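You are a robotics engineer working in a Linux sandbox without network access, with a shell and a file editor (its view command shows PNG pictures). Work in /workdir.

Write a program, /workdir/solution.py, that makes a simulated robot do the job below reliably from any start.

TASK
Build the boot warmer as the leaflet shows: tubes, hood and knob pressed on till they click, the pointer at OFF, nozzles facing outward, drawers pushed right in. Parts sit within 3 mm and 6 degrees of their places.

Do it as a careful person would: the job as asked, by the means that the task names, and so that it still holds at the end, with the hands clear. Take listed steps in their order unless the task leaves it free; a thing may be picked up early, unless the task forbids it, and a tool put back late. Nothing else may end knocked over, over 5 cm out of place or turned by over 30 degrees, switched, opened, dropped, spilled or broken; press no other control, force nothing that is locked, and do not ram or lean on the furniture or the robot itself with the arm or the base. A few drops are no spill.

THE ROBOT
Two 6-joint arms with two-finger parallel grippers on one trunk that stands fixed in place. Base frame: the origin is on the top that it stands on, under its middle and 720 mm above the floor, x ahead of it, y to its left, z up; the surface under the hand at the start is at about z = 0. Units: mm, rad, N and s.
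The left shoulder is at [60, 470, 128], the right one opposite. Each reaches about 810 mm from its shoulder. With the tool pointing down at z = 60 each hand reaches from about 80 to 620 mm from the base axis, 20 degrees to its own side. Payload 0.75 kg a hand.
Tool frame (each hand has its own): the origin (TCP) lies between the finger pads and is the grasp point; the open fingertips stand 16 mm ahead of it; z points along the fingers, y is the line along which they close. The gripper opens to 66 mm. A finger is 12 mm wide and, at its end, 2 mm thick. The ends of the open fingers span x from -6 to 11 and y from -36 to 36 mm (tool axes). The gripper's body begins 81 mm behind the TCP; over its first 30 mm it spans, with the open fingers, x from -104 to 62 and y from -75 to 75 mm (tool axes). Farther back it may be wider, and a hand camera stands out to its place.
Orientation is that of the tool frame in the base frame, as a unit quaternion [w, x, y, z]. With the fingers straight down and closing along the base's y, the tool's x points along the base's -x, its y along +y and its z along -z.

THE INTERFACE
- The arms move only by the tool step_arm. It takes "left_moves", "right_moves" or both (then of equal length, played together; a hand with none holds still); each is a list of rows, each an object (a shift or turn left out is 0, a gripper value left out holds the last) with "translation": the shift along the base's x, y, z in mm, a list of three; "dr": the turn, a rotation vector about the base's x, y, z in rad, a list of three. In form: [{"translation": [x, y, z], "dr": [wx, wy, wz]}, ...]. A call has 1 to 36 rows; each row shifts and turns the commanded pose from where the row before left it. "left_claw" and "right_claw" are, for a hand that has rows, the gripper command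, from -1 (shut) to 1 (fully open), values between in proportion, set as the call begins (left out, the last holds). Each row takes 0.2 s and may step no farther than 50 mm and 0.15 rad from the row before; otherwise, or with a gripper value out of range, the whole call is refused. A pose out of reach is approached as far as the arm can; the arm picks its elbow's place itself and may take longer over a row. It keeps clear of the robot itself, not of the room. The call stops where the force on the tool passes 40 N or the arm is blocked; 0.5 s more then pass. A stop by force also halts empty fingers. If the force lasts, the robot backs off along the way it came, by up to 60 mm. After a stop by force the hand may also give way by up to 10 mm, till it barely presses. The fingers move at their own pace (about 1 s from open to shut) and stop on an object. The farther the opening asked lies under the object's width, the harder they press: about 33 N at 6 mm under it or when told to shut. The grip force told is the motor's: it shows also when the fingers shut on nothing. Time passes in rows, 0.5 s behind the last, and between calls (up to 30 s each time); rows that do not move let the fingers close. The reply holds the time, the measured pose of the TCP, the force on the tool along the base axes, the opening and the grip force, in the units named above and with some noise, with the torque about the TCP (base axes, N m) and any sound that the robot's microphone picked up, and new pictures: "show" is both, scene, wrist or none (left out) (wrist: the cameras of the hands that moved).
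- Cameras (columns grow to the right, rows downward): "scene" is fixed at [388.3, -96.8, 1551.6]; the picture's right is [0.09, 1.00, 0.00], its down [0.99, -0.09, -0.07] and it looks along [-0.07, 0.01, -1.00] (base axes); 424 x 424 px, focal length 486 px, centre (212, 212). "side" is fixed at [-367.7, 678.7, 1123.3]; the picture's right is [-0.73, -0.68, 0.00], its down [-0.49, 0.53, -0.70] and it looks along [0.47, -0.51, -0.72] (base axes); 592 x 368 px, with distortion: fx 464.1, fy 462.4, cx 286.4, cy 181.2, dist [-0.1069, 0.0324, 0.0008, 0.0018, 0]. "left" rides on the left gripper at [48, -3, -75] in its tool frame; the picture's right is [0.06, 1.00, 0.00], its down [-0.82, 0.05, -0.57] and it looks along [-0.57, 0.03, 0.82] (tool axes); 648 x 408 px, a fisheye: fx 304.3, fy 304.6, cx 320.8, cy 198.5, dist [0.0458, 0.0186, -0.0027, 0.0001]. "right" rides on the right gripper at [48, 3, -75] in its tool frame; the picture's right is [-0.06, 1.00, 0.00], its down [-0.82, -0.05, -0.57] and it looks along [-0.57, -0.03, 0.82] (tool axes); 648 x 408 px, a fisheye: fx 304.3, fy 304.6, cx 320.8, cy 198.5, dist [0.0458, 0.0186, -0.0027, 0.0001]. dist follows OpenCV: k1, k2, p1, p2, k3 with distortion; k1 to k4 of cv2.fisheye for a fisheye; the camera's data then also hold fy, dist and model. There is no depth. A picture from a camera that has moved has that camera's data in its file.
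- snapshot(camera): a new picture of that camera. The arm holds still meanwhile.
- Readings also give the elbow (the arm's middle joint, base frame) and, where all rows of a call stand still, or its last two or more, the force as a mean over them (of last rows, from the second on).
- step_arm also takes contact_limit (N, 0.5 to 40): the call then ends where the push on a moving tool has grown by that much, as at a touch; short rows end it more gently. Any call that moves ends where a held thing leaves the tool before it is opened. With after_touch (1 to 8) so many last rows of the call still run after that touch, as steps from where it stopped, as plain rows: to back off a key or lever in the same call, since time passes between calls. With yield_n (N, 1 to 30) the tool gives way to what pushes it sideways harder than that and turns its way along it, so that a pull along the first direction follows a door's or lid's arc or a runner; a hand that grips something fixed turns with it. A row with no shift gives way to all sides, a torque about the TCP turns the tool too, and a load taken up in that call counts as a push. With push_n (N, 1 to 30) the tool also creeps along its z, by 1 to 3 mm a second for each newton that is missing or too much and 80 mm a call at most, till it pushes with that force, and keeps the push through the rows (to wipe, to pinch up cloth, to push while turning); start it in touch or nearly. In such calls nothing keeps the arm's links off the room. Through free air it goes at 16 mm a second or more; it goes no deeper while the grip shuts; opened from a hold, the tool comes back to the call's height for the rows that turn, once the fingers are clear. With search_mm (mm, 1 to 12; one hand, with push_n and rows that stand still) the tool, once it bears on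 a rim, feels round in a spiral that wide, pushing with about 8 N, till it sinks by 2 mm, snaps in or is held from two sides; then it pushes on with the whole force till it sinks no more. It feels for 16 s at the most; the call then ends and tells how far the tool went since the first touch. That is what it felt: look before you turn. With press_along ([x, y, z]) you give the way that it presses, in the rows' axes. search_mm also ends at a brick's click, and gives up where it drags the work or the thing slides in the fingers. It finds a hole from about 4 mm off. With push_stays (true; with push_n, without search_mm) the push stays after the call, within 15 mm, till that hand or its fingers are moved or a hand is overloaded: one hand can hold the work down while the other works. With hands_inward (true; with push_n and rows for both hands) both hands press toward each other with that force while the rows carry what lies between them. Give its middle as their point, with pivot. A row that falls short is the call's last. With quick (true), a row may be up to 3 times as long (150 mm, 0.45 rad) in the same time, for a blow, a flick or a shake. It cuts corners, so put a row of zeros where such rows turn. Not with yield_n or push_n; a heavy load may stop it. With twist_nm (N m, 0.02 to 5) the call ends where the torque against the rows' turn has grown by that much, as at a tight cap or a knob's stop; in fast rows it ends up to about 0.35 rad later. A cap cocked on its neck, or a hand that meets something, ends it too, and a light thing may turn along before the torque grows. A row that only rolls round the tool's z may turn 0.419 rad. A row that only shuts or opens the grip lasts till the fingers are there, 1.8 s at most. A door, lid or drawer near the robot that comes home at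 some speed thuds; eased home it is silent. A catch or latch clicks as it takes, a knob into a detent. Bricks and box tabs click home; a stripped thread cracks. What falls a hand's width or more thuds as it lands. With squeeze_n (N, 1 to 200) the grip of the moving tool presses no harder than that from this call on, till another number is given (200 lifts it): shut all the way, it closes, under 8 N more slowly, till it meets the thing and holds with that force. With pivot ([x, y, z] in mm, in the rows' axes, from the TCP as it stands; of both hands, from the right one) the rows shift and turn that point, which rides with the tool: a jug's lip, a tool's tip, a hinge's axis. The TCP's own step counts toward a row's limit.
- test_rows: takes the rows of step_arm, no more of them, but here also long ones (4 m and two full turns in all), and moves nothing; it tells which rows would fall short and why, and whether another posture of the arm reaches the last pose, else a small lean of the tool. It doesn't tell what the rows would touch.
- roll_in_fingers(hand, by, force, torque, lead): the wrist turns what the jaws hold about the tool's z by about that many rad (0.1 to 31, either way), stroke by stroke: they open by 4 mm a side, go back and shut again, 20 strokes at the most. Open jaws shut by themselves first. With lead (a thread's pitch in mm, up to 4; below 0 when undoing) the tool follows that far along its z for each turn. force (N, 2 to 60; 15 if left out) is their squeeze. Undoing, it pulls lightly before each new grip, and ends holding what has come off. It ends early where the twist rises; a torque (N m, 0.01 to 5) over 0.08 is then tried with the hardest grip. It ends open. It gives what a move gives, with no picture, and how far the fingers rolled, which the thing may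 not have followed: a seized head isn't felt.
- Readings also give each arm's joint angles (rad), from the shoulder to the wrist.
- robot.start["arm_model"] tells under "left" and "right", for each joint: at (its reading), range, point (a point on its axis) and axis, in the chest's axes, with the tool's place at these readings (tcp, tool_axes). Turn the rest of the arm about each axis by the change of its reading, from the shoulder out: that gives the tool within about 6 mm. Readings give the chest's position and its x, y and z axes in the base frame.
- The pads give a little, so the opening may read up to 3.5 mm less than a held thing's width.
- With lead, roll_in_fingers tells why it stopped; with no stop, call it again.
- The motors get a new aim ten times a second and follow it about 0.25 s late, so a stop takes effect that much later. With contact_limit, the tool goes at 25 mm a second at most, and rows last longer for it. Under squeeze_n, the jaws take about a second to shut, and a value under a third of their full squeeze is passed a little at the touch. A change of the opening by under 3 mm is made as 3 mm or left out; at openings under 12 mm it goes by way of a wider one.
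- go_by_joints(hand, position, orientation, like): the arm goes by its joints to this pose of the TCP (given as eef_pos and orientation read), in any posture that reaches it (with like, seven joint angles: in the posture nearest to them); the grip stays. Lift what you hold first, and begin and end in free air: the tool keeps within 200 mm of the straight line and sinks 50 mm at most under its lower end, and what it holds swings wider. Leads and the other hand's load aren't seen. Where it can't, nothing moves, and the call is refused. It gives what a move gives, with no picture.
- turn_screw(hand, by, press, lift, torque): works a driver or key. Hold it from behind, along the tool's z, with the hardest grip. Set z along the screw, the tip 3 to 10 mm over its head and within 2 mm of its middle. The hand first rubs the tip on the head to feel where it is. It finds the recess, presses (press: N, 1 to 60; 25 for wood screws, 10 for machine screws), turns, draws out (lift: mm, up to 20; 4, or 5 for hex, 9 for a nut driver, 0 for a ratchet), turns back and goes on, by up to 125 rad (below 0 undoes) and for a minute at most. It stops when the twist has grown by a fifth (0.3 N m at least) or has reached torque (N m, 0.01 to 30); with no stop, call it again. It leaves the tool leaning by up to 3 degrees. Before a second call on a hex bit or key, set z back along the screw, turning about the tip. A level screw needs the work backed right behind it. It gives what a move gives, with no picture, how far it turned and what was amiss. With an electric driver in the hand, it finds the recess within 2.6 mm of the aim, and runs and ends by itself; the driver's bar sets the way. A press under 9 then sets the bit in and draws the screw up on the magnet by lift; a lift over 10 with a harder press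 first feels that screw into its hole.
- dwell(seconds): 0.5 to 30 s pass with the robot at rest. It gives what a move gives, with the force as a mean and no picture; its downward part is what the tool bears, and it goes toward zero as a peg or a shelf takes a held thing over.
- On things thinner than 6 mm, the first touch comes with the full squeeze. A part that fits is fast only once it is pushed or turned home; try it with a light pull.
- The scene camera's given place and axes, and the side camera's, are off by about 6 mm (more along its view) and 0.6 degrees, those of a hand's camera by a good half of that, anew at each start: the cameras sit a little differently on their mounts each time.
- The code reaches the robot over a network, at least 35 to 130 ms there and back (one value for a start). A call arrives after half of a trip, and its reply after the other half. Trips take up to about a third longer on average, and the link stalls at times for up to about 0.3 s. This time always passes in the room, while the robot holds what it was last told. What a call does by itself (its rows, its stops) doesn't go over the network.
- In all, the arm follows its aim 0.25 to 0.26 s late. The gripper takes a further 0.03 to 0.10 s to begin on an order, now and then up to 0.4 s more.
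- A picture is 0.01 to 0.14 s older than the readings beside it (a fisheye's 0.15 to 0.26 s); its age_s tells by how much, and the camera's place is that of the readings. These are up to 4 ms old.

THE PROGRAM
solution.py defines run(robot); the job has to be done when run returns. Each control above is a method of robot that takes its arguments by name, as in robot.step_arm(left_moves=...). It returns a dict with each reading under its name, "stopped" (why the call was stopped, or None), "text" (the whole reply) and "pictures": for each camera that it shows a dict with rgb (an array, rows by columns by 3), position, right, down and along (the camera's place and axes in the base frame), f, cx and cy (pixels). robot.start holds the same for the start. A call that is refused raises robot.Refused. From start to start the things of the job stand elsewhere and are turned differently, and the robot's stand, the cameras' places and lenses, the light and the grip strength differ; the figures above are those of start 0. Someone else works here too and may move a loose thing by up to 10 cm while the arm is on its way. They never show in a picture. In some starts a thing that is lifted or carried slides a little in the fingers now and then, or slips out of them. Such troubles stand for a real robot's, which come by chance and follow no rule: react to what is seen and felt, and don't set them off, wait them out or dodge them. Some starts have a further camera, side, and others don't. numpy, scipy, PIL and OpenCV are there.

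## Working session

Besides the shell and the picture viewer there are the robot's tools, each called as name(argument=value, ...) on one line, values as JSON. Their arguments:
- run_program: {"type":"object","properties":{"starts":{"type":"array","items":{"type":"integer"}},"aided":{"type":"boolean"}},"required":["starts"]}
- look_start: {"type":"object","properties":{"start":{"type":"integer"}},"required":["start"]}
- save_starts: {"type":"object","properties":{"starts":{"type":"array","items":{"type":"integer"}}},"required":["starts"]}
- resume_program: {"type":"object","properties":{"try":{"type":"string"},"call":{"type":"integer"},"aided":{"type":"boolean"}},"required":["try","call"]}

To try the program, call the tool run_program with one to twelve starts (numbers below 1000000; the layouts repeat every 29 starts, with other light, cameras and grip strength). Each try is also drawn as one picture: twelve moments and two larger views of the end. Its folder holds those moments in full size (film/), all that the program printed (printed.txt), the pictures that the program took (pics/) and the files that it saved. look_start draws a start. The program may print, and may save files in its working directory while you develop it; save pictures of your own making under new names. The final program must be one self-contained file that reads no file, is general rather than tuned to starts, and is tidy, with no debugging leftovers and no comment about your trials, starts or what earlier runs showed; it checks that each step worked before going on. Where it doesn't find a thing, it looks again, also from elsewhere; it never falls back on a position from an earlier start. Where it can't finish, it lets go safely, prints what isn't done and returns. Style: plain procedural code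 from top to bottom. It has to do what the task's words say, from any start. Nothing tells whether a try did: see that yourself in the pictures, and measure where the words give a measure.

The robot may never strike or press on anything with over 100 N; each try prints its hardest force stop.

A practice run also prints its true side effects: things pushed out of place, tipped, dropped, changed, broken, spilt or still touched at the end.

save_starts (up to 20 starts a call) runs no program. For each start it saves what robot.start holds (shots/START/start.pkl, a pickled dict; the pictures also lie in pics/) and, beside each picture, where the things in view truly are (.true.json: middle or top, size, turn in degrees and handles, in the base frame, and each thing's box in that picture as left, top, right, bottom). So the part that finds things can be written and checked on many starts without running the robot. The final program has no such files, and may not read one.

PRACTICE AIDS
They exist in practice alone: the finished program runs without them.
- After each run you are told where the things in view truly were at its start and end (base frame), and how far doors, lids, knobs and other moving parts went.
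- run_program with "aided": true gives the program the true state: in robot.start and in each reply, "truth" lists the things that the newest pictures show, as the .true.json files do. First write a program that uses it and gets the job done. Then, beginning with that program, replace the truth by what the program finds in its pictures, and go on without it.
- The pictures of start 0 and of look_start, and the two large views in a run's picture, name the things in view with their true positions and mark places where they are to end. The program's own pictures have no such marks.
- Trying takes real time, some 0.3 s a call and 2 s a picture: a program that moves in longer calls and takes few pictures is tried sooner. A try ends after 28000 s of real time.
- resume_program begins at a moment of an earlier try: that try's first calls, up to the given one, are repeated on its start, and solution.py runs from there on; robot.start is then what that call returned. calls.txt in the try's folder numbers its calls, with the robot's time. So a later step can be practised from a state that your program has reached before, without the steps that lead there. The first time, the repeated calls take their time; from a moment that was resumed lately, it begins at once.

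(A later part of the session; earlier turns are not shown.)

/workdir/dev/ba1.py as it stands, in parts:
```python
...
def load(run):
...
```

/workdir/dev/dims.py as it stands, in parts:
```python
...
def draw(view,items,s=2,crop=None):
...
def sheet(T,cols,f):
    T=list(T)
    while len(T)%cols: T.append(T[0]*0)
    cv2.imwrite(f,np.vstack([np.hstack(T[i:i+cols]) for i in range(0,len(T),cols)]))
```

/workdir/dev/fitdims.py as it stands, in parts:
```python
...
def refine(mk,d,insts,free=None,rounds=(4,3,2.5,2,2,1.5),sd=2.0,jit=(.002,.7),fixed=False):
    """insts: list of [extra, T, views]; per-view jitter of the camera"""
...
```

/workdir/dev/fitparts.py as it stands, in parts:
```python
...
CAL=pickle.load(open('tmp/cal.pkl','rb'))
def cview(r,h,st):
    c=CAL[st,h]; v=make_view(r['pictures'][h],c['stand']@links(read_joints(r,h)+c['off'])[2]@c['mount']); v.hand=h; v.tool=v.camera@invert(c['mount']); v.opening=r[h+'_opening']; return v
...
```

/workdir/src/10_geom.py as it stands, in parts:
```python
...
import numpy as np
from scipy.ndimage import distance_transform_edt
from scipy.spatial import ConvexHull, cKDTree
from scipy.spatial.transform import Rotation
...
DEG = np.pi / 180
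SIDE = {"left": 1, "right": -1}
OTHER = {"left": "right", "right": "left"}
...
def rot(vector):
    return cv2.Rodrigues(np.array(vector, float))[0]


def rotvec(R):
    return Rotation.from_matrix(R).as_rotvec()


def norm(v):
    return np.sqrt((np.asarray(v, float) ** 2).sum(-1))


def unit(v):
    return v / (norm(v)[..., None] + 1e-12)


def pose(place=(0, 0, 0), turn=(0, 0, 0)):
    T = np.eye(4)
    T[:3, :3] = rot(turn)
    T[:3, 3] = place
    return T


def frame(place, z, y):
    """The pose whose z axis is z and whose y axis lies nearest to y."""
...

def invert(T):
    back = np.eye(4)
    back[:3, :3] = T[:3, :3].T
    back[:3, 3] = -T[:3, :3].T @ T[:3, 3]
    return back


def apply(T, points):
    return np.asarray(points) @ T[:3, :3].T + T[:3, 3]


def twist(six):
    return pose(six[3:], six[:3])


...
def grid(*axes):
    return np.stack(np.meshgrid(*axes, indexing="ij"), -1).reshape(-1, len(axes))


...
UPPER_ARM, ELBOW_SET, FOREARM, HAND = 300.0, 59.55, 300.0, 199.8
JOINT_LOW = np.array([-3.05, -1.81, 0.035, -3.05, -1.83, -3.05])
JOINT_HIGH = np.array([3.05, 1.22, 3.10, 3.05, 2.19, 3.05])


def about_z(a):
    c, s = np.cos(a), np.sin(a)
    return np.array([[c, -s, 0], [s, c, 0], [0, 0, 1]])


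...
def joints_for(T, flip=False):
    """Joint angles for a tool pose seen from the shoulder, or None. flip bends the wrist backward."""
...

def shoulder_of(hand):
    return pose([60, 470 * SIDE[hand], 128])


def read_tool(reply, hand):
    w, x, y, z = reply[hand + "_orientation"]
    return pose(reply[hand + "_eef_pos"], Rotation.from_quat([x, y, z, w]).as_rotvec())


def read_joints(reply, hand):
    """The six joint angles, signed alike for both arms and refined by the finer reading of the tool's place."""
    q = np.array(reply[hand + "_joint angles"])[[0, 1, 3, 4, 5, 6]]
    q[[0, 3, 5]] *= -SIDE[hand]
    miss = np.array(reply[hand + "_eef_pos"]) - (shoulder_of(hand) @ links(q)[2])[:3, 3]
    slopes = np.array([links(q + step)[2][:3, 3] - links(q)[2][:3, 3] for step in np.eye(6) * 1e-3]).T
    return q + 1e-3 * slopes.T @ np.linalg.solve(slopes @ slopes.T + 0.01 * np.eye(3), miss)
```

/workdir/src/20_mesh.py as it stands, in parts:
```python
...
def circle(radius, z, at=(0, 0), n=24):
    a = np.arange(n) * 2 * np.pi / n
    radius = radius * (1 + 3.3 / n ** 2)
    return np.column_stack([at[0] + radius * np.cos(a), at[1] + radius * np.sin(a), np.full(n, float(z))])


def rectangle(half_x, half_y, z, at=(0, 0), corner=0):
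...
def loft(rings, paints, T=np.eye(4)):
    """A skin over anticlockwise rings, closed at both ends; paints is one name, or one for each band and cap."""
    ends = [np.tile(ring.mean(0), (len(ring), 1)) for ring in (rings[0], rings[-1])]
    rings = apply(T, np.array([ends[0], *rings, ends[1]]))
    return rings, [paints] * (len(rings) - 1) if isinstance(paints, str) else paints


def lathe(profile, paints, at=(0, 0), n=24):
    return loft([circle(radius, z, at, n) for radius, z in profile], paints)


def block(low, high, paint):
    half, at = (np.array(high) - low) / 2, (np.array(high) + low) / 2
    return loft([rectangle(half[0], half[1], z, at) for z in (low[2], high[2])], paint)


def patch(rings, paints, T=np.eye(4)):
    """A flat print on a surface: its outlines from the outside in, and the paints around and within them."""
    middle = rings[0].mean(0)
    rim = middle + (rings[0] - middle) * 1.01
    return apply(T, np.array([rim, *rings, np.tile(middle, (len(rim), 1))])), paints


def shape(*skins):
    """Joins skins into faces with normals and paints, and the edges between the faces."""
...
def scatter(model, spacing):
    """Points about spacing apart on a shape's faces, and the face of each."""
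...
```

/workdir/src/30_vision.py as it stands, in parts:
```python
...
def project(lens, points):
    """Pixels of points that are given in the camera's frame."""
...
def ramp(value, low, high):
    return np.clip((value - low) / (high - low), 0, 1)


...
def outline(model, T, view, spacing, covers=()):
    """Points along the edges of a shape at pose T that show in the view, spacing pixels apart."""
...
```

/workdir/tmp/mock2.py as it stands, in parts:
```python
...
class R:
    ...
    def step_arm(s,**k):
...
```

View /workdir/tmp/a.png

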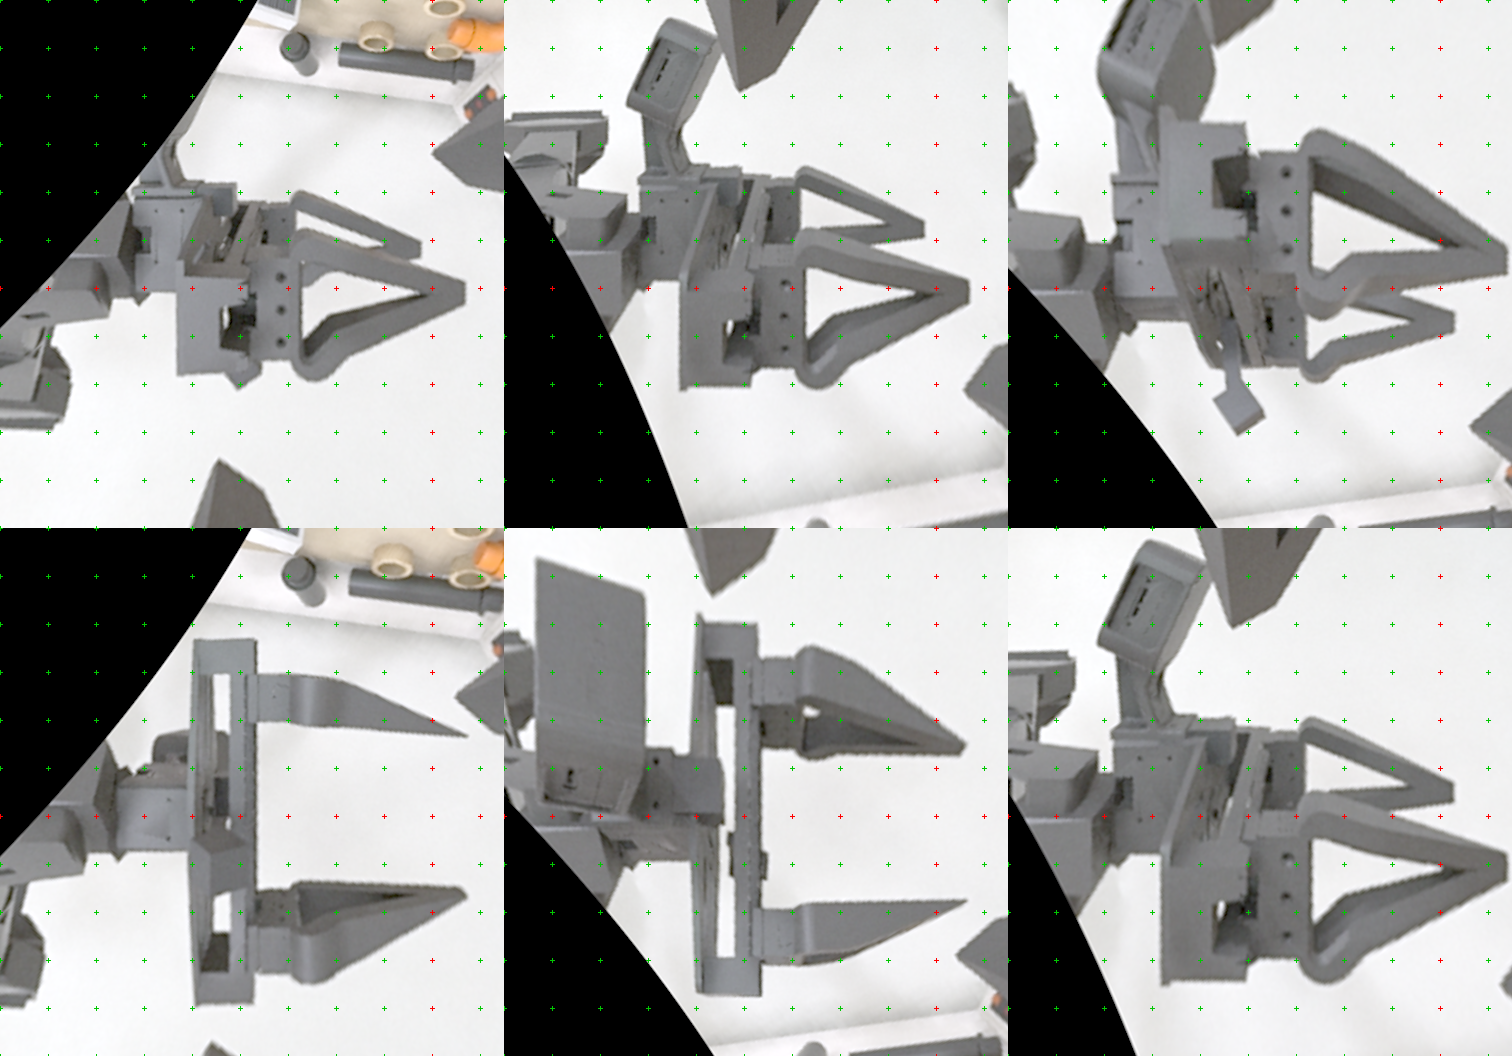

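```bash
cd /workdir; cat > tmp/f3.py <<'E'
exec(open('/workdir/dev/fitdims.py').read().split("\nif __"+"name__")[0])
def m_fing(d,op):
    S=[]
    for s in(-1,1):
        secs=[(-76,-15,32,d['i2']+1,d['o2']),(-58,d['l2'],33,d['i2'],d['o2']),(d['zb']-5,d['l2'],d['h2'],d['i2'],d['o2']),(d['zb']+3,d['l2']+3,d['h2'],d['i2'],d['o2']),(d['z1'],d['l1'],d['h1'],d['i1'],d['o1']),(d['z0'],d['l0'],d['h0'],d['i0'],d['o0'])]
        S.append(loft([rectangle((h-l)/2,(o-i)/2,z,((h+l)/2,s*(op/2+(o+i)/2))) for z,l,h,i,o in secs],'dark'))
    m=shape(*S); m.sharp[:]=False; return m
D=dict(z0=15,l0=-3,h0=7,i0=0,o0=1.5,z1=-34,l1=-20,h1=28,i1=3,o1=20,zb=-47,l2=-24,h2=38,i2=4,o2=24)
L6=pickle.load(open('runs/006_start24/log.pkl','rb')); L=pickle.load(open('runs/007_start24/log.pkl','rb'))
insts=[]
for r in [r for t,r in L6 if t=='claw']:
    for h in SIDE:
        v=cview(r,h,'24'); v.camera=CAL['24',h]['mount'].copy(); insts.append([r[h+'_opening'],np.eye(4),[v]])
for r in [r for t,k,r in L if t=='look'][1:]:
    v=cview(r,'left','24'); v.camera=invert(cview(r,'right','24').tool)@v.camera; insts.append([r['right_opening'],np.eye(4),[v]])
c0=[i[2][0].camera.copy() for i in insts]
d=refine(m_fing,D,insts,fixed=True,rounds=(12,10,8,6,4,3,2,2),sd=3,jit=(.002,.5))
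for i,c in zip(insts,c0): print(i[0],i[2][0].camera[:3,3]-c[:3,3])
sheet([draw(insts[k][2][0],[(m_fing(d,insts[k][0]),np.eye(4))],.8) for k in(8,9,2,3,6,12)],3,'tmp/a.png')
E
python tmp/f3.py
cat > tmp/j1.py <<'E'
import pickle
exec(open('src/10_geom.py').read()); np.set_printoptions(precision=1,suppress=True,linewidth=200)
L=pickle.load(open('runs/007_start24/log.pkl','rb'))
for h in ['left']:
    T=read_tool(L[0][2],h); pq=pc=None
    for t,k,r in L[1:]:
        for row in k[h+'_moves']:
            T[:3,3]+=row.get('translation',[0,0,0]); T[:3,:3]=rot(row.get('dr',[0,0,0]))@T[:3,:3]
        c=joints_for(invert(shoulder_of(h))@T); q=read_joints(r,h)
        if pq is not None and (t!='look'): print(t,'dcmd',(c-pc)*1e3,'dq',(q-pq)*1e3,'lag',(c-q)*1e3,np.array(r[h+'_ft_force']))
        pq,pc=q,c
E
python tmp/j1.py | head -24
```

```text
med 0.17 z0=15.05, l0=-1.25, h0=8.74, i0=-0.14, o0=1.60, z1=-26.22, l1=-16.18, h1=16.74, i1=4.06, o1=20.66, zb=-46.77, l2=-26.15, h2=37.59, i2=6.15, o2=25.56
49.9 [ 0.1  -0.28 -0.14]
49.9 [-0.09  0.04 -0.29]
33.1 [ 0.38 -0.2  -0.29]
33.1 [ 0.19 -0.05 -0.6 ]
16.0 [ 1.3  -0.27 -4.2 ]
17.2 [ 0.81  0.11 -1.99]
0.0 [-0.82 -0.89  3.58]
0.0 [1.05 0.77 0.02]
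65.5 [ 0.   -0.43 -0.61]
65.5 [-0.03 -0.06 -0.29]
65.9 [-0.43 -0.13  0.43]
65.9 [ 0.26  0.31 -0.22]
65.9 [-0.03 -0.32 -0.14]
65.9 [0.31 0.7  0.41]
65.9 [ 0.8  -0.05  0.11]
65.9 [-0.02  0.05 -0.34]
65.9 [ 0.39 -0.32 -0.43]
65.9 [ 0.25 -0.57 -0.04]
None dcmd [ -209.7  -351.9   272.   1533.9  -204.7 -1588.2] dq [ -208.5  -348.1   269.1  1528.2  -217.8 -1564. ] lag [ -7.5  -5.7   1.6  17.7  -2.7 -18.7] [ 2.7 -3.7 -0.3]
step dcmd [  1.5  -1.6   7.8   3.3 -16.3  10.6] dq [ -0.8  -0.    4.7   7.7 -12.2   0. ] lag [-5.2 -7.4  4.8 13.3 -6.7 -8.1] [ 2.2 -3.7  2. ]
step dcmd [  5.5   4.   -3.  -13.2  -6.6   0.2] dq [-0.1 -1.   2.3 -5.  -7.2  0. ] lag [ 0.4 -2.4 -0.5  5.2 -6.2 -7.9] [ 2.4 -4.1  0.7]
step dcmd [-9.8 -0.9 -5.2 -7.6 -5.7 -3.4] dq [ -2.5  -0.8   1.4 -13.8 -11.1  -2. ] lag [-6.9 -2.6 -7.1 11.4 -0.8 -9.3] [ 3.3 -2.3  1.2]
step dcmd [  5.2  12.4  -1.2  40.6 -20.1  11.2] dq [  4.    0.4  -0.6  27.6 -14.3  21. ] lag [ -5.6   9.4  -7.6  24.4  -6.6 -19.2] [-2.1  1.5  0.3]
step dcmd [ 3.7  0.4 -3.2 -9.5 -4.8  2.1] dq [ 4.7  0.4 -0.9 -4.7 -7.7  5. ] lag [ -6.6   9.4 -10.   19.6  -3.7 -22. ] [-0.6  0.1  0. ]
step dcmd [-4.2 -0.9 -0.6  5.6  2.2  3.9] dq [-1.4 -0.4  0.5  5.2 -1.5  0. ] lag [ -9.3   9.  -11.   20.    0.  -18.2] [ 0.7  1.3 -0.4]
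step dcmd [ -7.6  -1.8  10.2  45.4 -38.5  44.8] dq [-10.1  -0.6   2.4  40.  -35.8  42. ] lag [ -6.8   7.8  -3.2  25.4  -2.6 -15.4] [ 1.5 -1.8  1.3]
step dcmd [ 5.6  3.2  1.3 -3.8 14.9 21.1] dq [-0.3 -0.6  2.7  4.8  8.  19. ] lag [ -0.8  11.5  -4.6  16.8   4.3 -13.3] [ 1.8 -1.4  0.3]
step dcmd [  7.5   5.6   1.3 -12.7  -0.    6.9] dq [  9.6   0.9  -0.5 -12.1   4.3   5. ] lag [ -2.9  16.3  -2.8  16.3  -0.1 -11.3] [ 1.1 -1.7  1.2]
step dcmd [-15.4   4.8   5.   21.3 -35.1 -20.6] dq [-11.3   1.2   3.7  18.2 -31.3 -10. ] lag [ -7.   19.8  -1.5  19.4  -3.9 -22. ] [ 0.7 -0.1  1.9]
step dcmd [-1.8 -4.8  7.3 -5.5  3.3 -2.4] dq [-0.7  0.7  3.6 -6.3  2.8 -2. ] lag [ -8.1  14.3   2.2  20.2  -3.4 -22.4] [-0.8 -0.7  0.9]
step dcmd [  6.7   5.7   2.4 -23.5   0.4   7.7] dq [  2.5  -0.3  10.7 -20.1  -4.1   5. ] lag [ -3.9  20.3  -6.1  16.8   1.1 -19.7] [1.  0.1 1.5]
step dcmd [ 11.9  -7.4  21.8 -39.1 -20.3  27.7] dq [ 11.7   0.3  17.8 -38.8 -17.9  25. ] lag [ -3.7  12.6  -2.1  16.5  -1.3 -17. ] [-0.3  0.   0.6]
step dcmd [  0.3   8.6   0.5  -6.9  -3.7 -11.2] dq [ 2.2  0.7  0.6 -9.6  0.1 -5. ] lag [ -5.6  20.5  -2.2  19.2  -5.2 -23.2] [-0.7 -0.2  1.7]
step dcmd [-5.5  2.6  2.6 14.4 -8.1 16.8] dq [-1.5  2.   1.7 11.5 -7.2  8. ] lag [ -9.6  21.1  -1.4  22.1  -6.2 -14.4] [-0.2  0.6  2. ]
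step dcmd [ -3.4  19.1  -5.7 -22.4   7.2  31.5] dq [ -3.7  21.    2.7 -20.6   1.4  35. ] lag [ -9.3  19.2  -9.8  20.3  -0.4 -17.9] [-1.4  0.8 -0.8]
step dcmd [  0.7  -2.6  -5.5 -14.8   5.1  10.6] dq [-1.1  1.1 -1.5 -4.3  5.3  6. ] lag [ -7.5  15.5 -13.8   9.9  -0.7 -13.3] [-1.5  1.5 -1.1]
step dcmd [ -0.7  -4.5   3.7 -13.3  -7.7   6.4] dq [  0.2  -0.2  -0.4 -17.    1.1  12. ] lag [ -8.4  11.2  -9.6  13.6  -9.4 -18.9] [0.2 1.  0. ]
step dcmd [-26.6   4.8  -7.2   3.   -2.2   6.6] dq [-25.1  -0.4   0.7  -1.7 -12.4   7. ] lag [ -9.9  16.4 -17.5  18.3   0.8 -19.3] [-1.   0.4  1. ]
step dcmd [ 2.8 -3.3  6.2  7.4  8.7 12.4] dq [-0.6  0.  -0.7 10.8 12.6  5. ] lag [ -6.5  13.1 -10.6  14.8  -3.1 -11.9] [-0.5  0.6 -0.1]
step dcmd [  3.3   3.6   0.1 -15.   -1.3  -8.1] dq [  1.3  -0.1  -0.2 -19.2   0.9   0. ] lag [ -4.5  16.7 -10.3  19.1  -5.3 -20. ] [-2.2  1.8  0. ]
step dcmd [-16.8   3.   -7.  -30.4 -31.2   7.7] dq [-15.9   1.7  -3.9 -25.  -24.2   0. ] lag [ -5.4  18.  -13.4  13.6 -12.4 -12.2] [-1.7  2.6 -0.6]
step dcmd [ 1.6  5.5 -0.1 10.5 14.8 12.5] dq [-0.1  3.7 -0.2  7.  -2.  14. ] lag [ -3.7  19.8 -13.2  17.1   4.4 -13.7] [-0.6  1.6  0.5]
```

View /workdir/tmp/a.png

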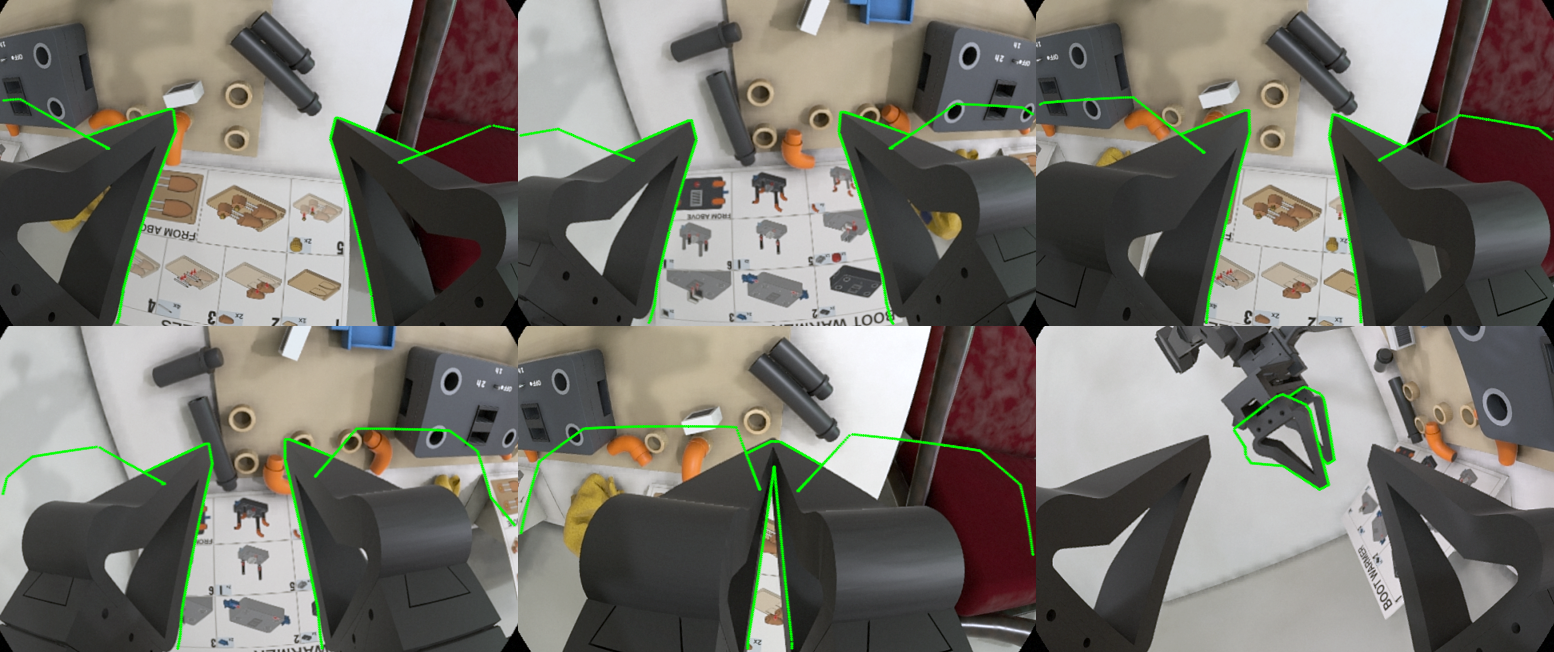

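```bash
cd /workdir; python - <<'E'
import pickle,json,numpy as np
T=pickle.load(open('tmp/T.pkl','rb'))
print(T[24][0]); 
s=pickle.load(open('shots/24/start.pkl','rb')); print(s.keys()); print({k:v for k,v in s['pictures']['left'].items() if k!='rgb'})
print(json.load(open('shots/24/pics/000_scene.true.json')).keys())
for k,(h,c) in enumerate(pickle.load(open('tmp/cal.pkl','rb')).items()): print(h,c['mount'][:3].round(4).tolist())
E
ls runs/007_start24; head -5 runs/007_start24/calls.txt
```

```text
{'name': 'orange nozzle', 'centre': [442.0, 135.0, 27.0], 'size': [65.0, 33.0, 76.0], 'yaw': -52.0, 'tilt': 104, 'foot_top_z': [-6.0, 59.0], 'box': [198, 196, 220, 215]}
dict_keys(['stopped', 'text', 'time', 'left_eef_pos', 'left_orientation', 'left_ft_force', 'left_torque', 'left_opening', 'left_grasp_force', 'left_joint angles', 'left_elbow', 'right_eef_pos', 'right_orientation', 'right_ft_force', 'right_torque', 'right_opening', 'right_grasp_force', 'right_joint angles', 'right_elbow', 'chest position', 'chest axes', 'pictures', 'arm_model'])
{'position': array([239.7,  24.6, 324.5]), 'right': array([-0.0548,  0.9983,  0.015 ]), 'down': array([0.822 , 0.0365, 0.5684]), 'along': array([ 0.5669,  0.0434, -0.8226]), 'f': 304.3, 'cx': 320.8, 'cy': 198.5, 'fy': 304.6, 'dist': array([ 0.0458,  0.0186, -0.0027,  0.0001]), 'model': 'fisheye', 'age_s': 0.238}
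dict_keys(['time_s', 'things'])
('6', 'left') [[0.0601, -0.815, -0.5764, 41.6941], [0.9982, 0.0485, 0.0356, -5.3958], [-0.001, -0.5775, 0.8164, -69.8449]]
('6', 'right') [[-0.0599, -0.8149, -0.5765, 49.8861], [0.9982, -0.0502, -0.0327, 3.1809], [-0.0023, -0.5774, 0.8164, -73.0503]]
('24', 'left') [[0.0593, -0.8124, -0.5801, 48.0704], [0.9982, 0.0464, 0.0371, -1.7948], [-0.0032, -0.5812, 0.8137, -71.2271]]
('24', 'right') [[-0.0605, -0.8139, -0.5779, 52.399], [0.9982, -0.048, -0.0369, 7.56], [0.0023, -0.5791, 0.8153, -78.8864]]
calls.txt
film
film.png
log.pkl
pics
printed.txt
solution.py
1 2.0 s step_arm
2 6.4 s step_arm
3 13.7 s step_arm
4 15.8 s step_arm
5 17.9 s step_arm
```

```bash
cd /workdir; cat > tmp/f4.py <<'E'
exec(open('/workdir/dev/fitparts.py').read().split("\nif __"+"name__")[0])
L6=pickle.load(open('runs/006_start24/log.pkl','rb'))
AV=[cview(r,h,'24') for tg,r in L6 if isinstance(tg,dict) for h in tg]
T=[]
for h in SIDE:
    S=CAL['24',h]['stand'][:3,3]; print(S)
    sc=[]
    for v in AV:
        u=project(v.lens,apply(invert(v.camera),S*[1,1,0]+[50,0,30])); 
        if v.hand==h and 30<u[1]<150 and 80<u[0]<560: sc.append((norm(v.camera[:3,3]-S),len(sc),v))
    for d,_,v in sorted(sc)[:3]:
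        m=shape(lathe([(105,0),(105,20),(62,20),(62,150)],'dark'))
        T.append(draw(v,[(m,pose(S*[1,1,0]))],.8))
sheet(T,3,'tmp/a.png')
E
python tmp/f4.py
```

```text
[-289.52  497.51  126.08]
[-290.79 -447.03  126.97]
```

View /workdir/tmp/a.png

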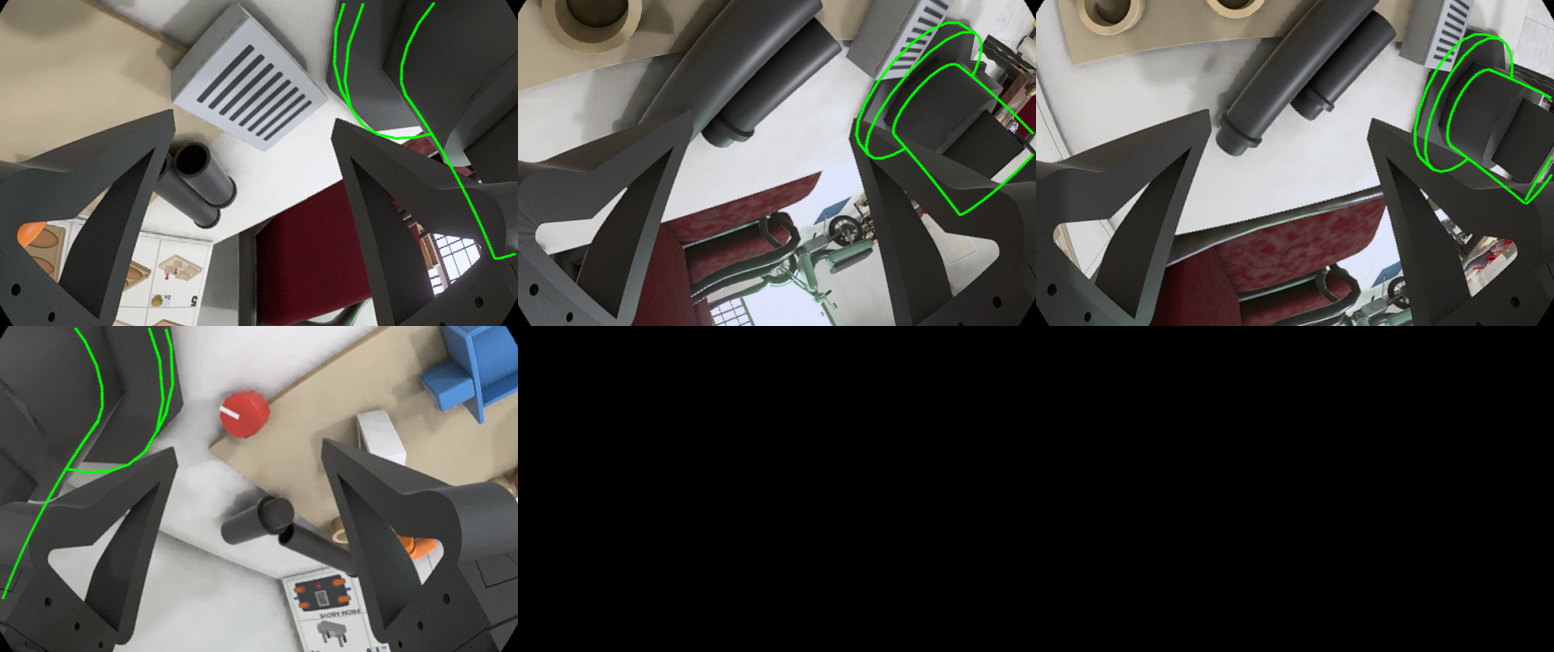

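```bash
cd /workdir; python - <<'E'
s=open('src/10_geom.py').read()
a=s.index('def invert(T):'); b=s.index('def twist(six)')
s=s[:a]+'''invert = np.linalg.inv


def apply(T, points):
    return np.asarray(points) @ T[..., :3, :3].swapaxes(-1, -2) + (T[:3, 3] if T.ndim == 2 else T[..., None, :3, 3])


'''+s[b:]
a=s.index('def about_z(a)'); b=s.index('def shoulder_of')
s=s[:a]+'''def about(axis, angles):
    """Poses turned by these angles about the x, y or z axis (0, 1 or 2)."""
    T = np.tile(np.eye(4), np.shape(angles) + (1, 1))
    i, j = (axis + 1) % 3, (axis + 2) % 3
    T[..., i, i] = T[..., j, j] = np.cos(angles)
    T[..., j, i], T[..., i, j] = np.sin(angles), -np.sin(angles)
    return T


def links(q):
    """Poses of the elbow, the wrist and the tool for the joint angles q, seen from the shoulder."""
    elbow = about(2, q[..., 0]) @ about(1, q[..., 1]) @ pose([ELBOW_SET, 0, UPPER_ARM]) @ about(1, q[..., 2])
    wrist = elbow @ pose(FOREARM * Z) @ about(2, q[..., 3]) @ about(1, q[..., 4])
    return elbow, wrist, wrist @ about(2, q[..., 5]) @ pose(HAND * Z)


def joints_for(T):
    """Joint angles for tool poses seen from the shoulder; out of reach, the elbow comes out straight."""
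    x, y, z = np.moveaxis(T[..., :3, 3] - HAND * T[..., :3, 2], -1, 0)
    upper, bend = np.hypot(ELBOW_SET, UPPER_ARM), np.arctan2(ELBOW_SET, UPPER_ARM)
    fold = np.arccos(np.clip((x * x + y * y + z * z - upper ** 2 - FOREARM ** 2) / (2 * upper * FOREARM), -1, 1))
    waist, elbow = np.arctan2(y, x), fold + bend
    shoulder = np.arctan2(np.hypot(x, y), z) - np.arctan2(FOREARM * np.sin(fold), upper + FOREARM * np.cos(fold)) - bend
    M = about(1, -shoulder - elbow) @ about(2, -waist) @ T
    return np.stack([waist, shoulder, elbow, np.arctan2(M[..., 1, 2], M[..., 0, 2]),
                     np.arccos(np.clip(M[..., 2, 2], -1, 1)), np.arctan2(M[..., 2, 1], -M[..., 2, 0])], -1)


'''+s[b:]
s=s.replace('''JOINT_LOW = np.array([-3.05, -1.81, 0.035, -3.05, -1.83, -3.05])
JOINT_HIGH = np.array([3.05, 1.22, 3.10, 3.05, 2.19, 3.05])
''','''JOINT_LOW = np.array([-2.4, -1.7, 0.62, -2.9, 0.25, -2.95])
JOINT_HIGH = np.array([2.4, 1.15, 2.95, 2.9, 2.12, 2.95])
JOINT_SLACK = np.array([2.2, 10.5, 5.5, 3, 2.5, 2.5]) / 1000
''')
s=s.replace('''    slopes = np.array([links(q + step)[2][:3, 3] - links(q)[2][:3, 3] for step in np.eye(6) * 1e-3]).T''','''    slopes = (links(q + np.eye(6) * 1e-3)[2] - links(q)[2])[:, :3, 3].T''')
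s=s.replace('from scipy.ndimage import distance_transform_edt\n','')
open('src/10_geom.py','w').write(s)
E
cat > src/40_things.py <<'E'


# ---------------------------------------------------------------- the things

BOARD_TOP, BASE_TOP, WELL_TOP, HOLDER_TOP, SPIGOT = 9.0, 79.0, 83.0, 27.0, 16.0
SOCKETS = grid([43, -43], [95, -95])
SLOTS = [3.0, 41.0]
SPINDLE = np.array([-46.0, 0])
NOZZLE_HOLDERS = grid([78], [215, 295, -215, -295])
TUBE_HOLDERS = grid([105, 30], [385, -385])
SPINS = about(2, np.arange(24) * 15 * DEG)


def fixture_shape():
    """The board with its holders, and the base."""
    skins = [block([-145, -420, 0], [145, 420, BOARD_TOP], "wood"),
             loft([rectangle(80, 130, z, corner=15) for z in (BOARD_TOP, BASE_TOP - 0.4)], "dark"),
             lathe([(3, BASE_TOP), (3, 89)], "dark", SPINDLE, 8),
             block([-14, -25.5, BASE_TOP], [58, 25.5, WELL_TOP], "dark")]
    skins += [patch([circle(radius, BASE_TOP, at) for radius in (19.5, 14)], ["dark", "ring", "black"]) for at in SOCKETS]
    for places, outer, inner in ((NOZZLE_HOLDERS, 18.1, 13.15), (TUBE_HOLDERS, 18.8, 13.9)):
        profile = [(outer, BOARD_TOP), (outer, HOLDER_TOP), (inner, HOLDER_TOP), (inner, BOARD_TOP + 0.5)]
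        skins += [lathe(profile, "wood", at, 16) for at in places]
    return shape(*skins)


def finger_shape(side, sections):
    """A shut finger, from sections that give z, the span along x and the span along y."""
    return shape(loft([rectangle((x1 - x0) / 2, (y1 - y0) / 2, z, ((x0 + x1) / 2, side * (y0 + y1) / 2))
                       for z, x0, x1, y0, y1 in sections], "dark"))


def tube_shape(length):
    profile = [(11.55, -SPIGOT), (13.15, -13.5), (13.15, 0), (18.8, 0), (18.8, 5), (15.5, 5), (15.5, length),
               (13.05, length), (13.05, length - 30)]
    return shape(lathe(profile, ["dark"] * 8 + ["black"] * 2))


def nozzle_shape():
    """A spigot and a collar along z, and a bend that opens toward x."""
    rings = [circle(*step) for step in [(10.8, -15.85), (12.65, -13), (12.65, 0), (16.35, 0), (16.35, 13.4)]]
    knots = np.array([[0, 0, 13.4], [0, 0, 35.05], [20.4, 0, 43.5], [45.35, 0, 48.05]])
    radii = np.array([[15.77, 15.77, 0], [14.51, 13.85, 0], [14.84, 14.41, 0], [11.54, 11.95, 0]])
    for t in np.linspace(0, 1, 11):
        blend = np.array([(1 - t) ** 3, 3 * t * (1 - t) ** 2, 3 * t * t * (1 - t), t ** 3])
        heading = np.array([(1 - t) ** 2, 2 * t * (1 - t), t * t]) @ np.diff(knots, axis=0)
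        rings.append(apply(frame(blend @ knots, heading, Y), circle(1, 0) * (blend @ radii)))
    rings.append(knots[3] + (rings[-1] - knots[3]) * 0.85)
    return shape(loft(rings, ["orange"] * len(rings) + ["black"]))


def drawer_shape():
    """A tray with its front plate and handle toward x."""
    tray = [rectangle(34.7 - wall, 28.7 - wall, z, (-13.35, 0)) for wall, z in [(0, 0.75), (0, 17.8), (3.2, 17.8), (3.2, 4.3)]]
    return shape(loft(tray, "blue"), block([21.35, -32.6, 0.1], [25.05, 32.6, 25.2], "blue"),
                 block([24.6, -6.65, 1.45], [48.7, 6.65, 24.9], "blue"))


def hood_shape():
    shell = [rectangle(28.6 - wall, 38.9 - wall, z) for wall, z in [(2.5, 28), (2.5, 0), (0, 0), (0, 31.1)]]
    vents = [patch([rectangle(19.8, 1.97, 31.15, (0, 7.87 * (k - 3.5)))], ["grey", "black"]) for k in range(8)]
    return shape(loft(shell, "grey"), *vents)


def knob_shape():
    """The pointer lies along x."""
    return shape(lathe([(14.73, 0), (14.73, 15.9), (12.73, 17.9)], "red"),
                 patch([rectangle(6.84, 1.46, 17.95, (7.28, 0))], ["red", "white"]))


def cartridge_shape():
    faces = [frame([0, 10.05 * side, 23.75], side * Y, Z) for side in (1, -1)]
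    return shape(loft([rectangle(21, 8, 0), rectangle(23, 10, 2), rectangle(23, 10, 44)], "white"),
                 *[patch([rectangle(18.5, 14.3, 0)], ["white", "black"], face) for face in faces])


def grips(point, across, width, leans, cost=0.0, turns=SPINS[:1]):
    """Tool poses that pinch a point of a part, coming from above it or leaning by so many degrees."""
    found = []
    for turn in turns:
        for lean in leans:
            for side in (1, -1):
                T = turn @ frame(point, rot(across * lean * DEG) @ -Z, side * across) @ pose([-2.5, 0, -6])
                found.append(Record(T=T, width=width, cost=cost + (lean / 90) ** 2))
    return found


def make_kind(name, model, paint, alike, rests, holds):
    """alike lists the turns that leave the part the same; rests, the directions that can point up as it lies."""
    points = scatter(model, 3)[0]
    corners = model.quads.reshape(-1, 3)
    return Record(name=name, model=model, paint=paint, alike=alike, rests=unit(np.array(rests, float)), points=points,
                  few=scatter(model, 7)[0], hull=corners[ConvexHull(corners).vertices],
                  middle=(corners.min(0) + corners.max(0)) / 2, grips=np.array([hold.T for hold in holds]),
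                  widths=np.array([hold.width for hold in holds]), costs=np.array([hold.cost for hold in holds]))


def tube_kind(name, length):
    holds = [hold for z in np.arange(length - 12, 25, -13)
             for hold in grips(z * Z, Y, 31, [0, 15, 30, 45, 55, 65, 75, 90], z / 200)]
    return make_kind(name, tube_shape(length), "dark", SPINS, [Z, X + 3.3 / length * Z], holds)


FINGER = [(-76, -15, 32, 7, 25.6), (-54, -26, 33, 6.2, 25.6), (-47, -24, 31.5, 5.8, 25.6), (-38, -20.5, 21, 5.2, 24.5),
          (-26.2, -16.2, 16.75, 4.06, 20.66), (15.05, -1.25, 8.75, -0.1, 1.6)]
FINGERS = {side: finger_shape(side, FINGER) for side in (1, -1)}
FIXTURE = fixture_shape()
EVERY_WAY = np.arange(-165, 181, 15)
LONG_TUBE, SHORT_TUBE = tube_kind("long tube", 140), tube_kind("short tube", 80)
NOZZLE = make_kind("nozzle", nozzle_shape(), "orange", SPINS[:1], [Z, Y, -Y],
                   grips(9 * Z, Y, 32.7, [30, 45, 55, 65, 75, 90], 0.3, SPINS)
                   + grips(np.array([2.0, 0, 24]), Y, 29.5, EVERY_WAY) + grips(np.array([10.0, 0, 35]), Y, 27.5, EVERY_WAY, 0.4))
DRAWER = make_kind("drawer", drawer_shape(), "blue", SPINS[:1], [Z], grips(np.array([38.0, 0, 14]), Y, 13.3, EVERY_WAY))
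HOOD = make_kind("hood", hood_shape(), "grey", SPINS[::12], [Z],
                 [hold for y in (0, 14, -14) for hold in grips(np.array([0, y, 20.0]), X, 57.2, EVERY_WAY, abs(y) / 30)])
KNOB = make_kind("knob", knob_shape(), "red", SPINS[:1], [Z], grips(12.5 * Z, Y, 29.5, [0, 15, 30, 45], 0, SPINS))
CARTRIDGE = make_kind("cartridge", cartridge_shape(), "white", SPINS[::12], [Z, Y],
                      grips(36 * Z, Y, 20, EVERY_WAY) + grips(36 * Z, X, 46, EVERY_WAY, 0.3))
E
cat > src/50_motion.py <<'E'


# ---------------------------------------------------------------- keeping clear

def body_points():
    """Points on the hand behind its fingers: rail, camera, camera block and wrist."""
    boxes = [([-12, -75, -100], [38, 75, -74]), ([38, -12, -96], [63, 12, -71]), ([-112, -22, -131], [-68, 22, -89]),
             ([-68, -20, -130], [-12, 20, -100]), ([-42, -25, -130], [22, 25, -100])]
    return scatter(shape(*[block(low, high, "dark") for low, high in boxes]), 11)[0]


def finger_points(side):
    near, far = scatter(FINGERS[side], 3)[0], scatter(FINGERS[side], 8)[0]
    return np.vstack([near[near[:, 2] > -14], far[far[:, 2] <= -14]])


BODY_POINTS = body_points()
FINGER_POINTS = np.vstack([finger_points(1), finger_points(-1)])
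FOREARM_POINTS, WRIST_POINTS = np.outer(np.arange(0, 301, 30), Z), np.outer([0, 25, 50], Z)


def hand_points(opening):
    return FINGER_POINTS + np.outer(np.where(np.arange(len(FINGER_POINTS)) < len(FINGER_POINTS) / 2, 0.5, -0.5) * opening, Y)


def room_gap(work, points):
    """How far points lie from the table, the board, the base, the leaflets, the wall and the robot's feet."""
    def prism(out, top):
        return np.hypot(np.maximum(out, 0), np.maximum(z - top, 0)) + np.minimum(np.maximum(out, z - top), 0)

    x, y, z = np.moveaxis(points, -1, 0)
    across = np.abs(y)
    gaps = [z, prism(np.maximum(np.abs(x) - 145, across - 420), BOARD_TOP),
            prism(np.hypot(np.maximum(np.abs(x) - 65, 0), np.maximum(across - 115, 0)) - 15, BASE_TOP),
            prism(np.maximum(np.abs(x - 22) - 36, across - 25.5), WELL_TOP), prism(np.hypot(x - SPINDLE[0], y) - 3, 90),
            prism(np.hypot(x - 78, np.abs(across - 255) - 40) - 18.1, HOLDER_TOP),
            prism(np.hypot(np.abs(x - 67.5) - 37.5, across - 385) - 18.8, HOLDER_TOP),
            np.maximum(0.81 * (175 - x) + 0.59 * z, z - 280), prism(np.maximum(190 - x, across - 100), 50),
            y - work.origin[1] + WALL, np.hypot(x - work.origin[0], y - work.origin[1]) - 45]
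    for arm in work.arms.values():
        out = np.hypot(x - arm.stand[0, 3], y - arm.stand[1, 3])
        gaps += [prism(out - 110, 20), prism(out - 72, 170)]
    return np.minimum.reduce(gaps)


WALL = 760.0


def part_cloud(work, but=()):
    """A search tree over the surfaces of the parts that lie or stand somewhere."""
    clouds = [apply(part.T, part.kind.points) for part in work.parts if part.seen and not any(part is other for other in but)]
    return cKDTree(np.vstack([[[0, 0, -1000.0]], *clouds]))


def gaps(work, arm, qs, opening, cloud, load=np.zeros((0, 3))):
    """For each posture: the least room toward fixed things, and that of each point of the arm toward the parts."""
    elbow, wrist, tool = (arm.stand @ T for T in links(qs + arm.offsets))
    groups = [(apply(tool, hand_points(opening)), 0), (apply(tool, BODY_POINTS), 7), (apply(tool, load), 0),
              (apply(elbow, FOREARM_POINTS), 42), (apply(wrist, WRIST_POINTS), 45)]
    points = np.concatenate([group for group, _ in groups], 1)
    radii = np.concatenate([np.full(group.shape[1], radius) for group, radius in groups])
    loose = np.full(points.shape[:2], 100.0)
    for chosen, reach in ((radii < 10, 30), (radii > 10, 70)):
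        near = chosen & (points[..., 2] < cloud.maxes[2] + reach)
        loose[near] = np.minimum(cloud.query(points[near], distance_upper_bound=reach)[0], 100)
    fixed = room_gap(work, points.astype(np.float32))
    if work.unseen_height:
        fixed = np.minimum(fixed, np.maximum(points[..., 2] - work.unseen_height, 140 - np.abs(points[..., 1])))
    other = work.arms[OTHER[arm.hand]]
    for centre in (other.stand @ links(other.q + other.offsets)[2] @ pose(-100 * Z))[None, :3, 3]:
        fixed = np.minimum(fixed, norm(points - centre) - 125)
    return (fixed - radii).min(1), loose - radii


# ---------------------------------------------------------------- moving

class Trouble(Exception):
    """A step did not work."""


def tool_pose(arm, q=None):
    return arm.stand @ links((arm.q if q is None else q) + arm.offsets)[2]


def solve(arm, T):
    return joints_for(invert(arm.stand) @ T) - arm.offsets


def strain(qs):
    """The cost of postures: it grows toward the joints' limits and is infinite beyond them."""
    room = np.minimum(qs - JOINT_LOW, JOINT_HIGH - qs)
    return np.where(room.min(-1) > 0, (ramp(room, 0.4, 0) ** 2) @ [1, 1, 1.5, 1, 1.5, 1], np.inf)


def take_readings(work, reply):
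    for arm in work.arms.values():
        arm.q, arm.opening = read_joints(reply, arm.hand), reply[arm.hand + "_opening"]
        arm.force = np.array(reply[arm.hand + "_ft_force"])


def step(work, arm, rows, opening=None, **options):
    if opening is not None:
        options[arm.hand + "_claw"] = float(np.clip(opening / 33 - 1, -1, 1))
    reply = work.robot.step_arm(**{arm.hand + "_moves": rows}, **options)
    take_readings(work, reply)
    return reply


def steer(work, arm, postures, pace=1.0, **options):
    """Goes through postures on straight lines in joint space, leading each joint by what its friction holds back."""
    path = [arm.q]
    for q in postures:
        tools = links(np.linspace(path[-1], q, 21))[2]
        turns = Rotation.from_matrix(tools[1:, :3, :3] @ tools[:-1, :3, :3].swapaxes(1, 2)).magnitude()
        effort = np.maximum(np.maximum(norm(np.diff(tools[:, :3, 3], axis=0)) / 34, turns / 0.115), np.abs(q - path[-1]).max() / 4)
        run = np.r_[0, np.cumsum(effort + 1e-9)] / pace
        shares = np.interp(np.linspace(0, run[-1], int(run[-1]) + 2)[1:], run, np.linspace(0, 1, 21))
        path += list(path[-1] + shares[:, None] * (q - path[-1]))
    for first in range(0, len(path) - 1, 36):
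        piece, lead = path[first:first + 37], arm.lead
        commands = [piece[0]]
        for before, after in zip(piece, piece[1:]):
            lead = np.where(np.abs(after - before) > 0.0012, np.sign(after - before) * JOINT_SLACK, lead)
            commands.append(after + lead - arm.lead)
        tools, start = links(np.array(commands))[2], arm.q
        rows = [{"translation": (b[:3, 3] - a[:3, 3]).tolist(), "dr": rotvec(b[:3, :3] @ a[:3, :3].T).tolist()}
                for a, b in zip(tools, tools[1:])]
        last = first + 37 >= len(path)
        reply = step(work, arm, rows, **{key: value for key, value in options.items() if last or key != "show"})
        arm.lead = np.clip(arm.lead + commands[-1] - commands[0] - (arm.q - start), -JOINT_SLACK, JOINT_SLACK)
        if reply["stopped"]:
            break
    return reply


def glide(work, arm, T, pace=0.5, **options):
    """Takes the tool to the pose T on a straight line."""
    now = tool_pose(arm)
    shift, turn = T[:3, 3] - now[:3, 3], rotvec(now[:3, :3].T @ T[:3, :3])
    shares = np.linspace(0, 1, int(max(norm(shift) / (33 * pace), norm(turn) / (0.11 * pace))) + 2)[1:]
    postures = solve(arm, np.array([pose(shift * share) @ now @ pose(turn=turn * share) for share in shares]))
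    if np.abs(np.diff([arm.q, *postures], axis=0)).max() > 0.6 or (postures[:, 2] < 0.35).any():
        raise Trouble("the arm cannot go straight there")
    return steer(work, arm, postures, **options)


def settle(work, arm, T, point=np.zeros(3), within=(1, 1, 1), tries=6):
    """Corrects the tool's pose until a point that rides with it is this near its aim, along the board's axes."""
    for _ in range(tries):
        now = tool_pose(arm)
        miss = norm((apply(now, point) - apply(T, point)) / within)
        if miss < 1 and norm(rotvec(now[:3, :3] @ T[:3, :3].T)) < 0.015:
            return True
        if glide(work, arm, T)["stopped"]:
            break
    return False


def route(work, arm, goal, opening, load=np.zeros((0, 3)), but=()):
    """Postures on a short, free way to the posture goal, or None."""
    cloud = part_cloud(work, but)

    def room(qs):
        fixed, loose = gaps(work, arm, qs, opening, cloud, load)
        return np.minimum(fixed, loose.min(1))

    def length(a, b):
        return np.abs((a - b) * [500, 500, 400, 200, 250, 130]).sum(-1)

    def free(a, b):
        qs = np.linspace(a, b, int(length(a, b) / 28) + 3)[1:-1]
        needed = np.minimum(np.minimum(ends[0] + 0.1 * length(qs, arm.q), ends[1] + 0.1 * length(qs, goal)) - 2, 20)
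        return all((room(qs[k::4]) >= needed[k::4]).all() for k in (2, 0, 1, 3) if k < len(qs))

    ends = room(np.array([arm.q, goal]))
    vias = []
    for q in (arm.q, goal):
        tool = tool_pose(arm, q)
        shifts = [lift * Z - back * tool[:3, 2] for lift, back in [(45, 0), (100, 0), (170, 0), (0, 50), (60, 70), (150, 90)]]
        raised = solve(arm, np.array([pose(shift) @ tool for shift in shifts]))
        raised = [via for via in raised if strain(via) < np.inf and np.abs(via - q).max() < 1.5]
        raised += [np.r_[q[0], -0.5, 1.5, q[3:]], np.r_[q[0], -0.5, 1.5, 0, 1.5, q[5]]]
        vias.append([q] + [via for via, gap in zip(raised, room(np.array(raised))) if gap > 15])
    known = {}
    pairs = [(i, j) for i in range(len(vias[0])) for j in range(len(vias[1]))]
    for i, j in sorted(pairs, key=lambda pair: length(np.array([arm.q, vias[0][pair[0]], vias[1][pair[1]]]),
                                                      np.array([vias[0][pair[0]], vias[1][pair[1]], goal])).sum()):
        legs = [(("out", i), arm.q, vias[0][i])] * (i > 0) + [(("in", j), vias[1][j], goal)] * (j > 0)
        for key, a, b in legs:
            if key not in known:
                known[key] = free(a, b)
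        if all(known[key] for key, _, _ in legs) and free(vias[0][i], vias[1][j]):
            return [vias[0][i]] * (i > 0) + [vias[1][j]] * (j > 0) + [goal]
    return None


def travel(work, arm, goal, opening=None, **options):
    """Takes the arm, with what it holds, through free air to the posture goal."""
    load = apply(arm.held.in_hand, arm.held.kind.few) if arm.held else np.zeros((0, 3))
    way = route(work, arm, goal, max(arm.opening, opening or 0), load, [arm.held])
    if way is None:
        raise Trouble("no free way")
    reply = steer(work, arm, way, opening=opening, **options)
    if reply["stopped"]:
        raise Trouble("stopped on the way: " + reply["stopped"])
    return reply
E
cat > dev/lib.py <<'E'
import glob,pickle,time,sys,os
for f in sorted(glob.glob('/workdir/src/*.py')): exec(compile(open(f).read(),f,'exec'))
np.set_printoptions(precision=2,suppress=True,linewidth=200)
def draw(view,items,s=2,crop=None,at=None):
    im=np.clip(view.colour[...,::-1]**.8*220,0,255).astype(np.uint8); im=cv2.resize(im,None,fx=s,fy=s,interpolation=cv2.INTER_CUBIC)
    U=[np.zeros((0,2))]
    for m,T in items:
        l=outline(m,T,view,2); U.append(l.pixels)
        for u in l.pixels: cv2.circle(im,tuple(np.round(((u+.5)*s-.5)*16).astype(int)),9,(0,255,0),-1,cv2.LINE_AA,4)
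    if crop:
        U=np.vstack(U); c=((U.min(0)+U.max(0))/2*s).astype(int) if len(U) else (np.array([324,150])*s).astype(int)
        if at is not None: c=(np.clip(project(view.lens,apply(invert(view.camera),at)),0,[647,407])*s).astype(int)
        im=cv2.copyMakeBorder(im,crop,crop,crop,crop,0)[c[1]+crop//2:c[1]+crop//2+crop,c[0]+crop//2:c[0]+crop//2+crop]
    return np.ascontiguousarray(im)
def label(im,t): cv2.putText(im,t,(3,14),0,.45,(0,0,0),3); cv2.putText(im,t,(3,14),0,.45,(0,255,255),1); return im
def sheet(T,cols,f='/workdir/tmp/a.png'):
    T=list(T)
    while len(T)%cols: T.append(T[0]*0)
    cv2.imwrite(f,np.vstack([np.hstack(T[i:i+cols]) for i in range(0,len(T),cols)]))
E
python - <<'E'
import time;t=time.time()
exec(open('dev/lib.py').read()); print(time.time()-t,len(BODY_POINTS),len(FINGER_POINTS),len(FIXTURE.quads),[(k.name,len(k.grips),len(k.points),len(k.few)) for k in(LONG_TUBE,SHORT_TUBE,NOZZLE,DRAWER,HOOD,KNOB,CARTRIDGE)])
q=np.array([.3,.2,1.5,.4,1,-2]); print(joints_for(links(q)[2]))
E
```

```text
1.0911169052124023 429 699 1036 [('long tube', 128, 2534, 426), ('short tube', 64, 1734, 282), ('nozzle', 384, 1244, 238), ('drawer', 48, 2340, 397), ('hood', 144, 2718, 333), ('knob', 192, 378, 74), ('cartridge', 96, 840, 122)]
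[ 0.3  0.2  1.5  0.4  1.  -2. ]
```

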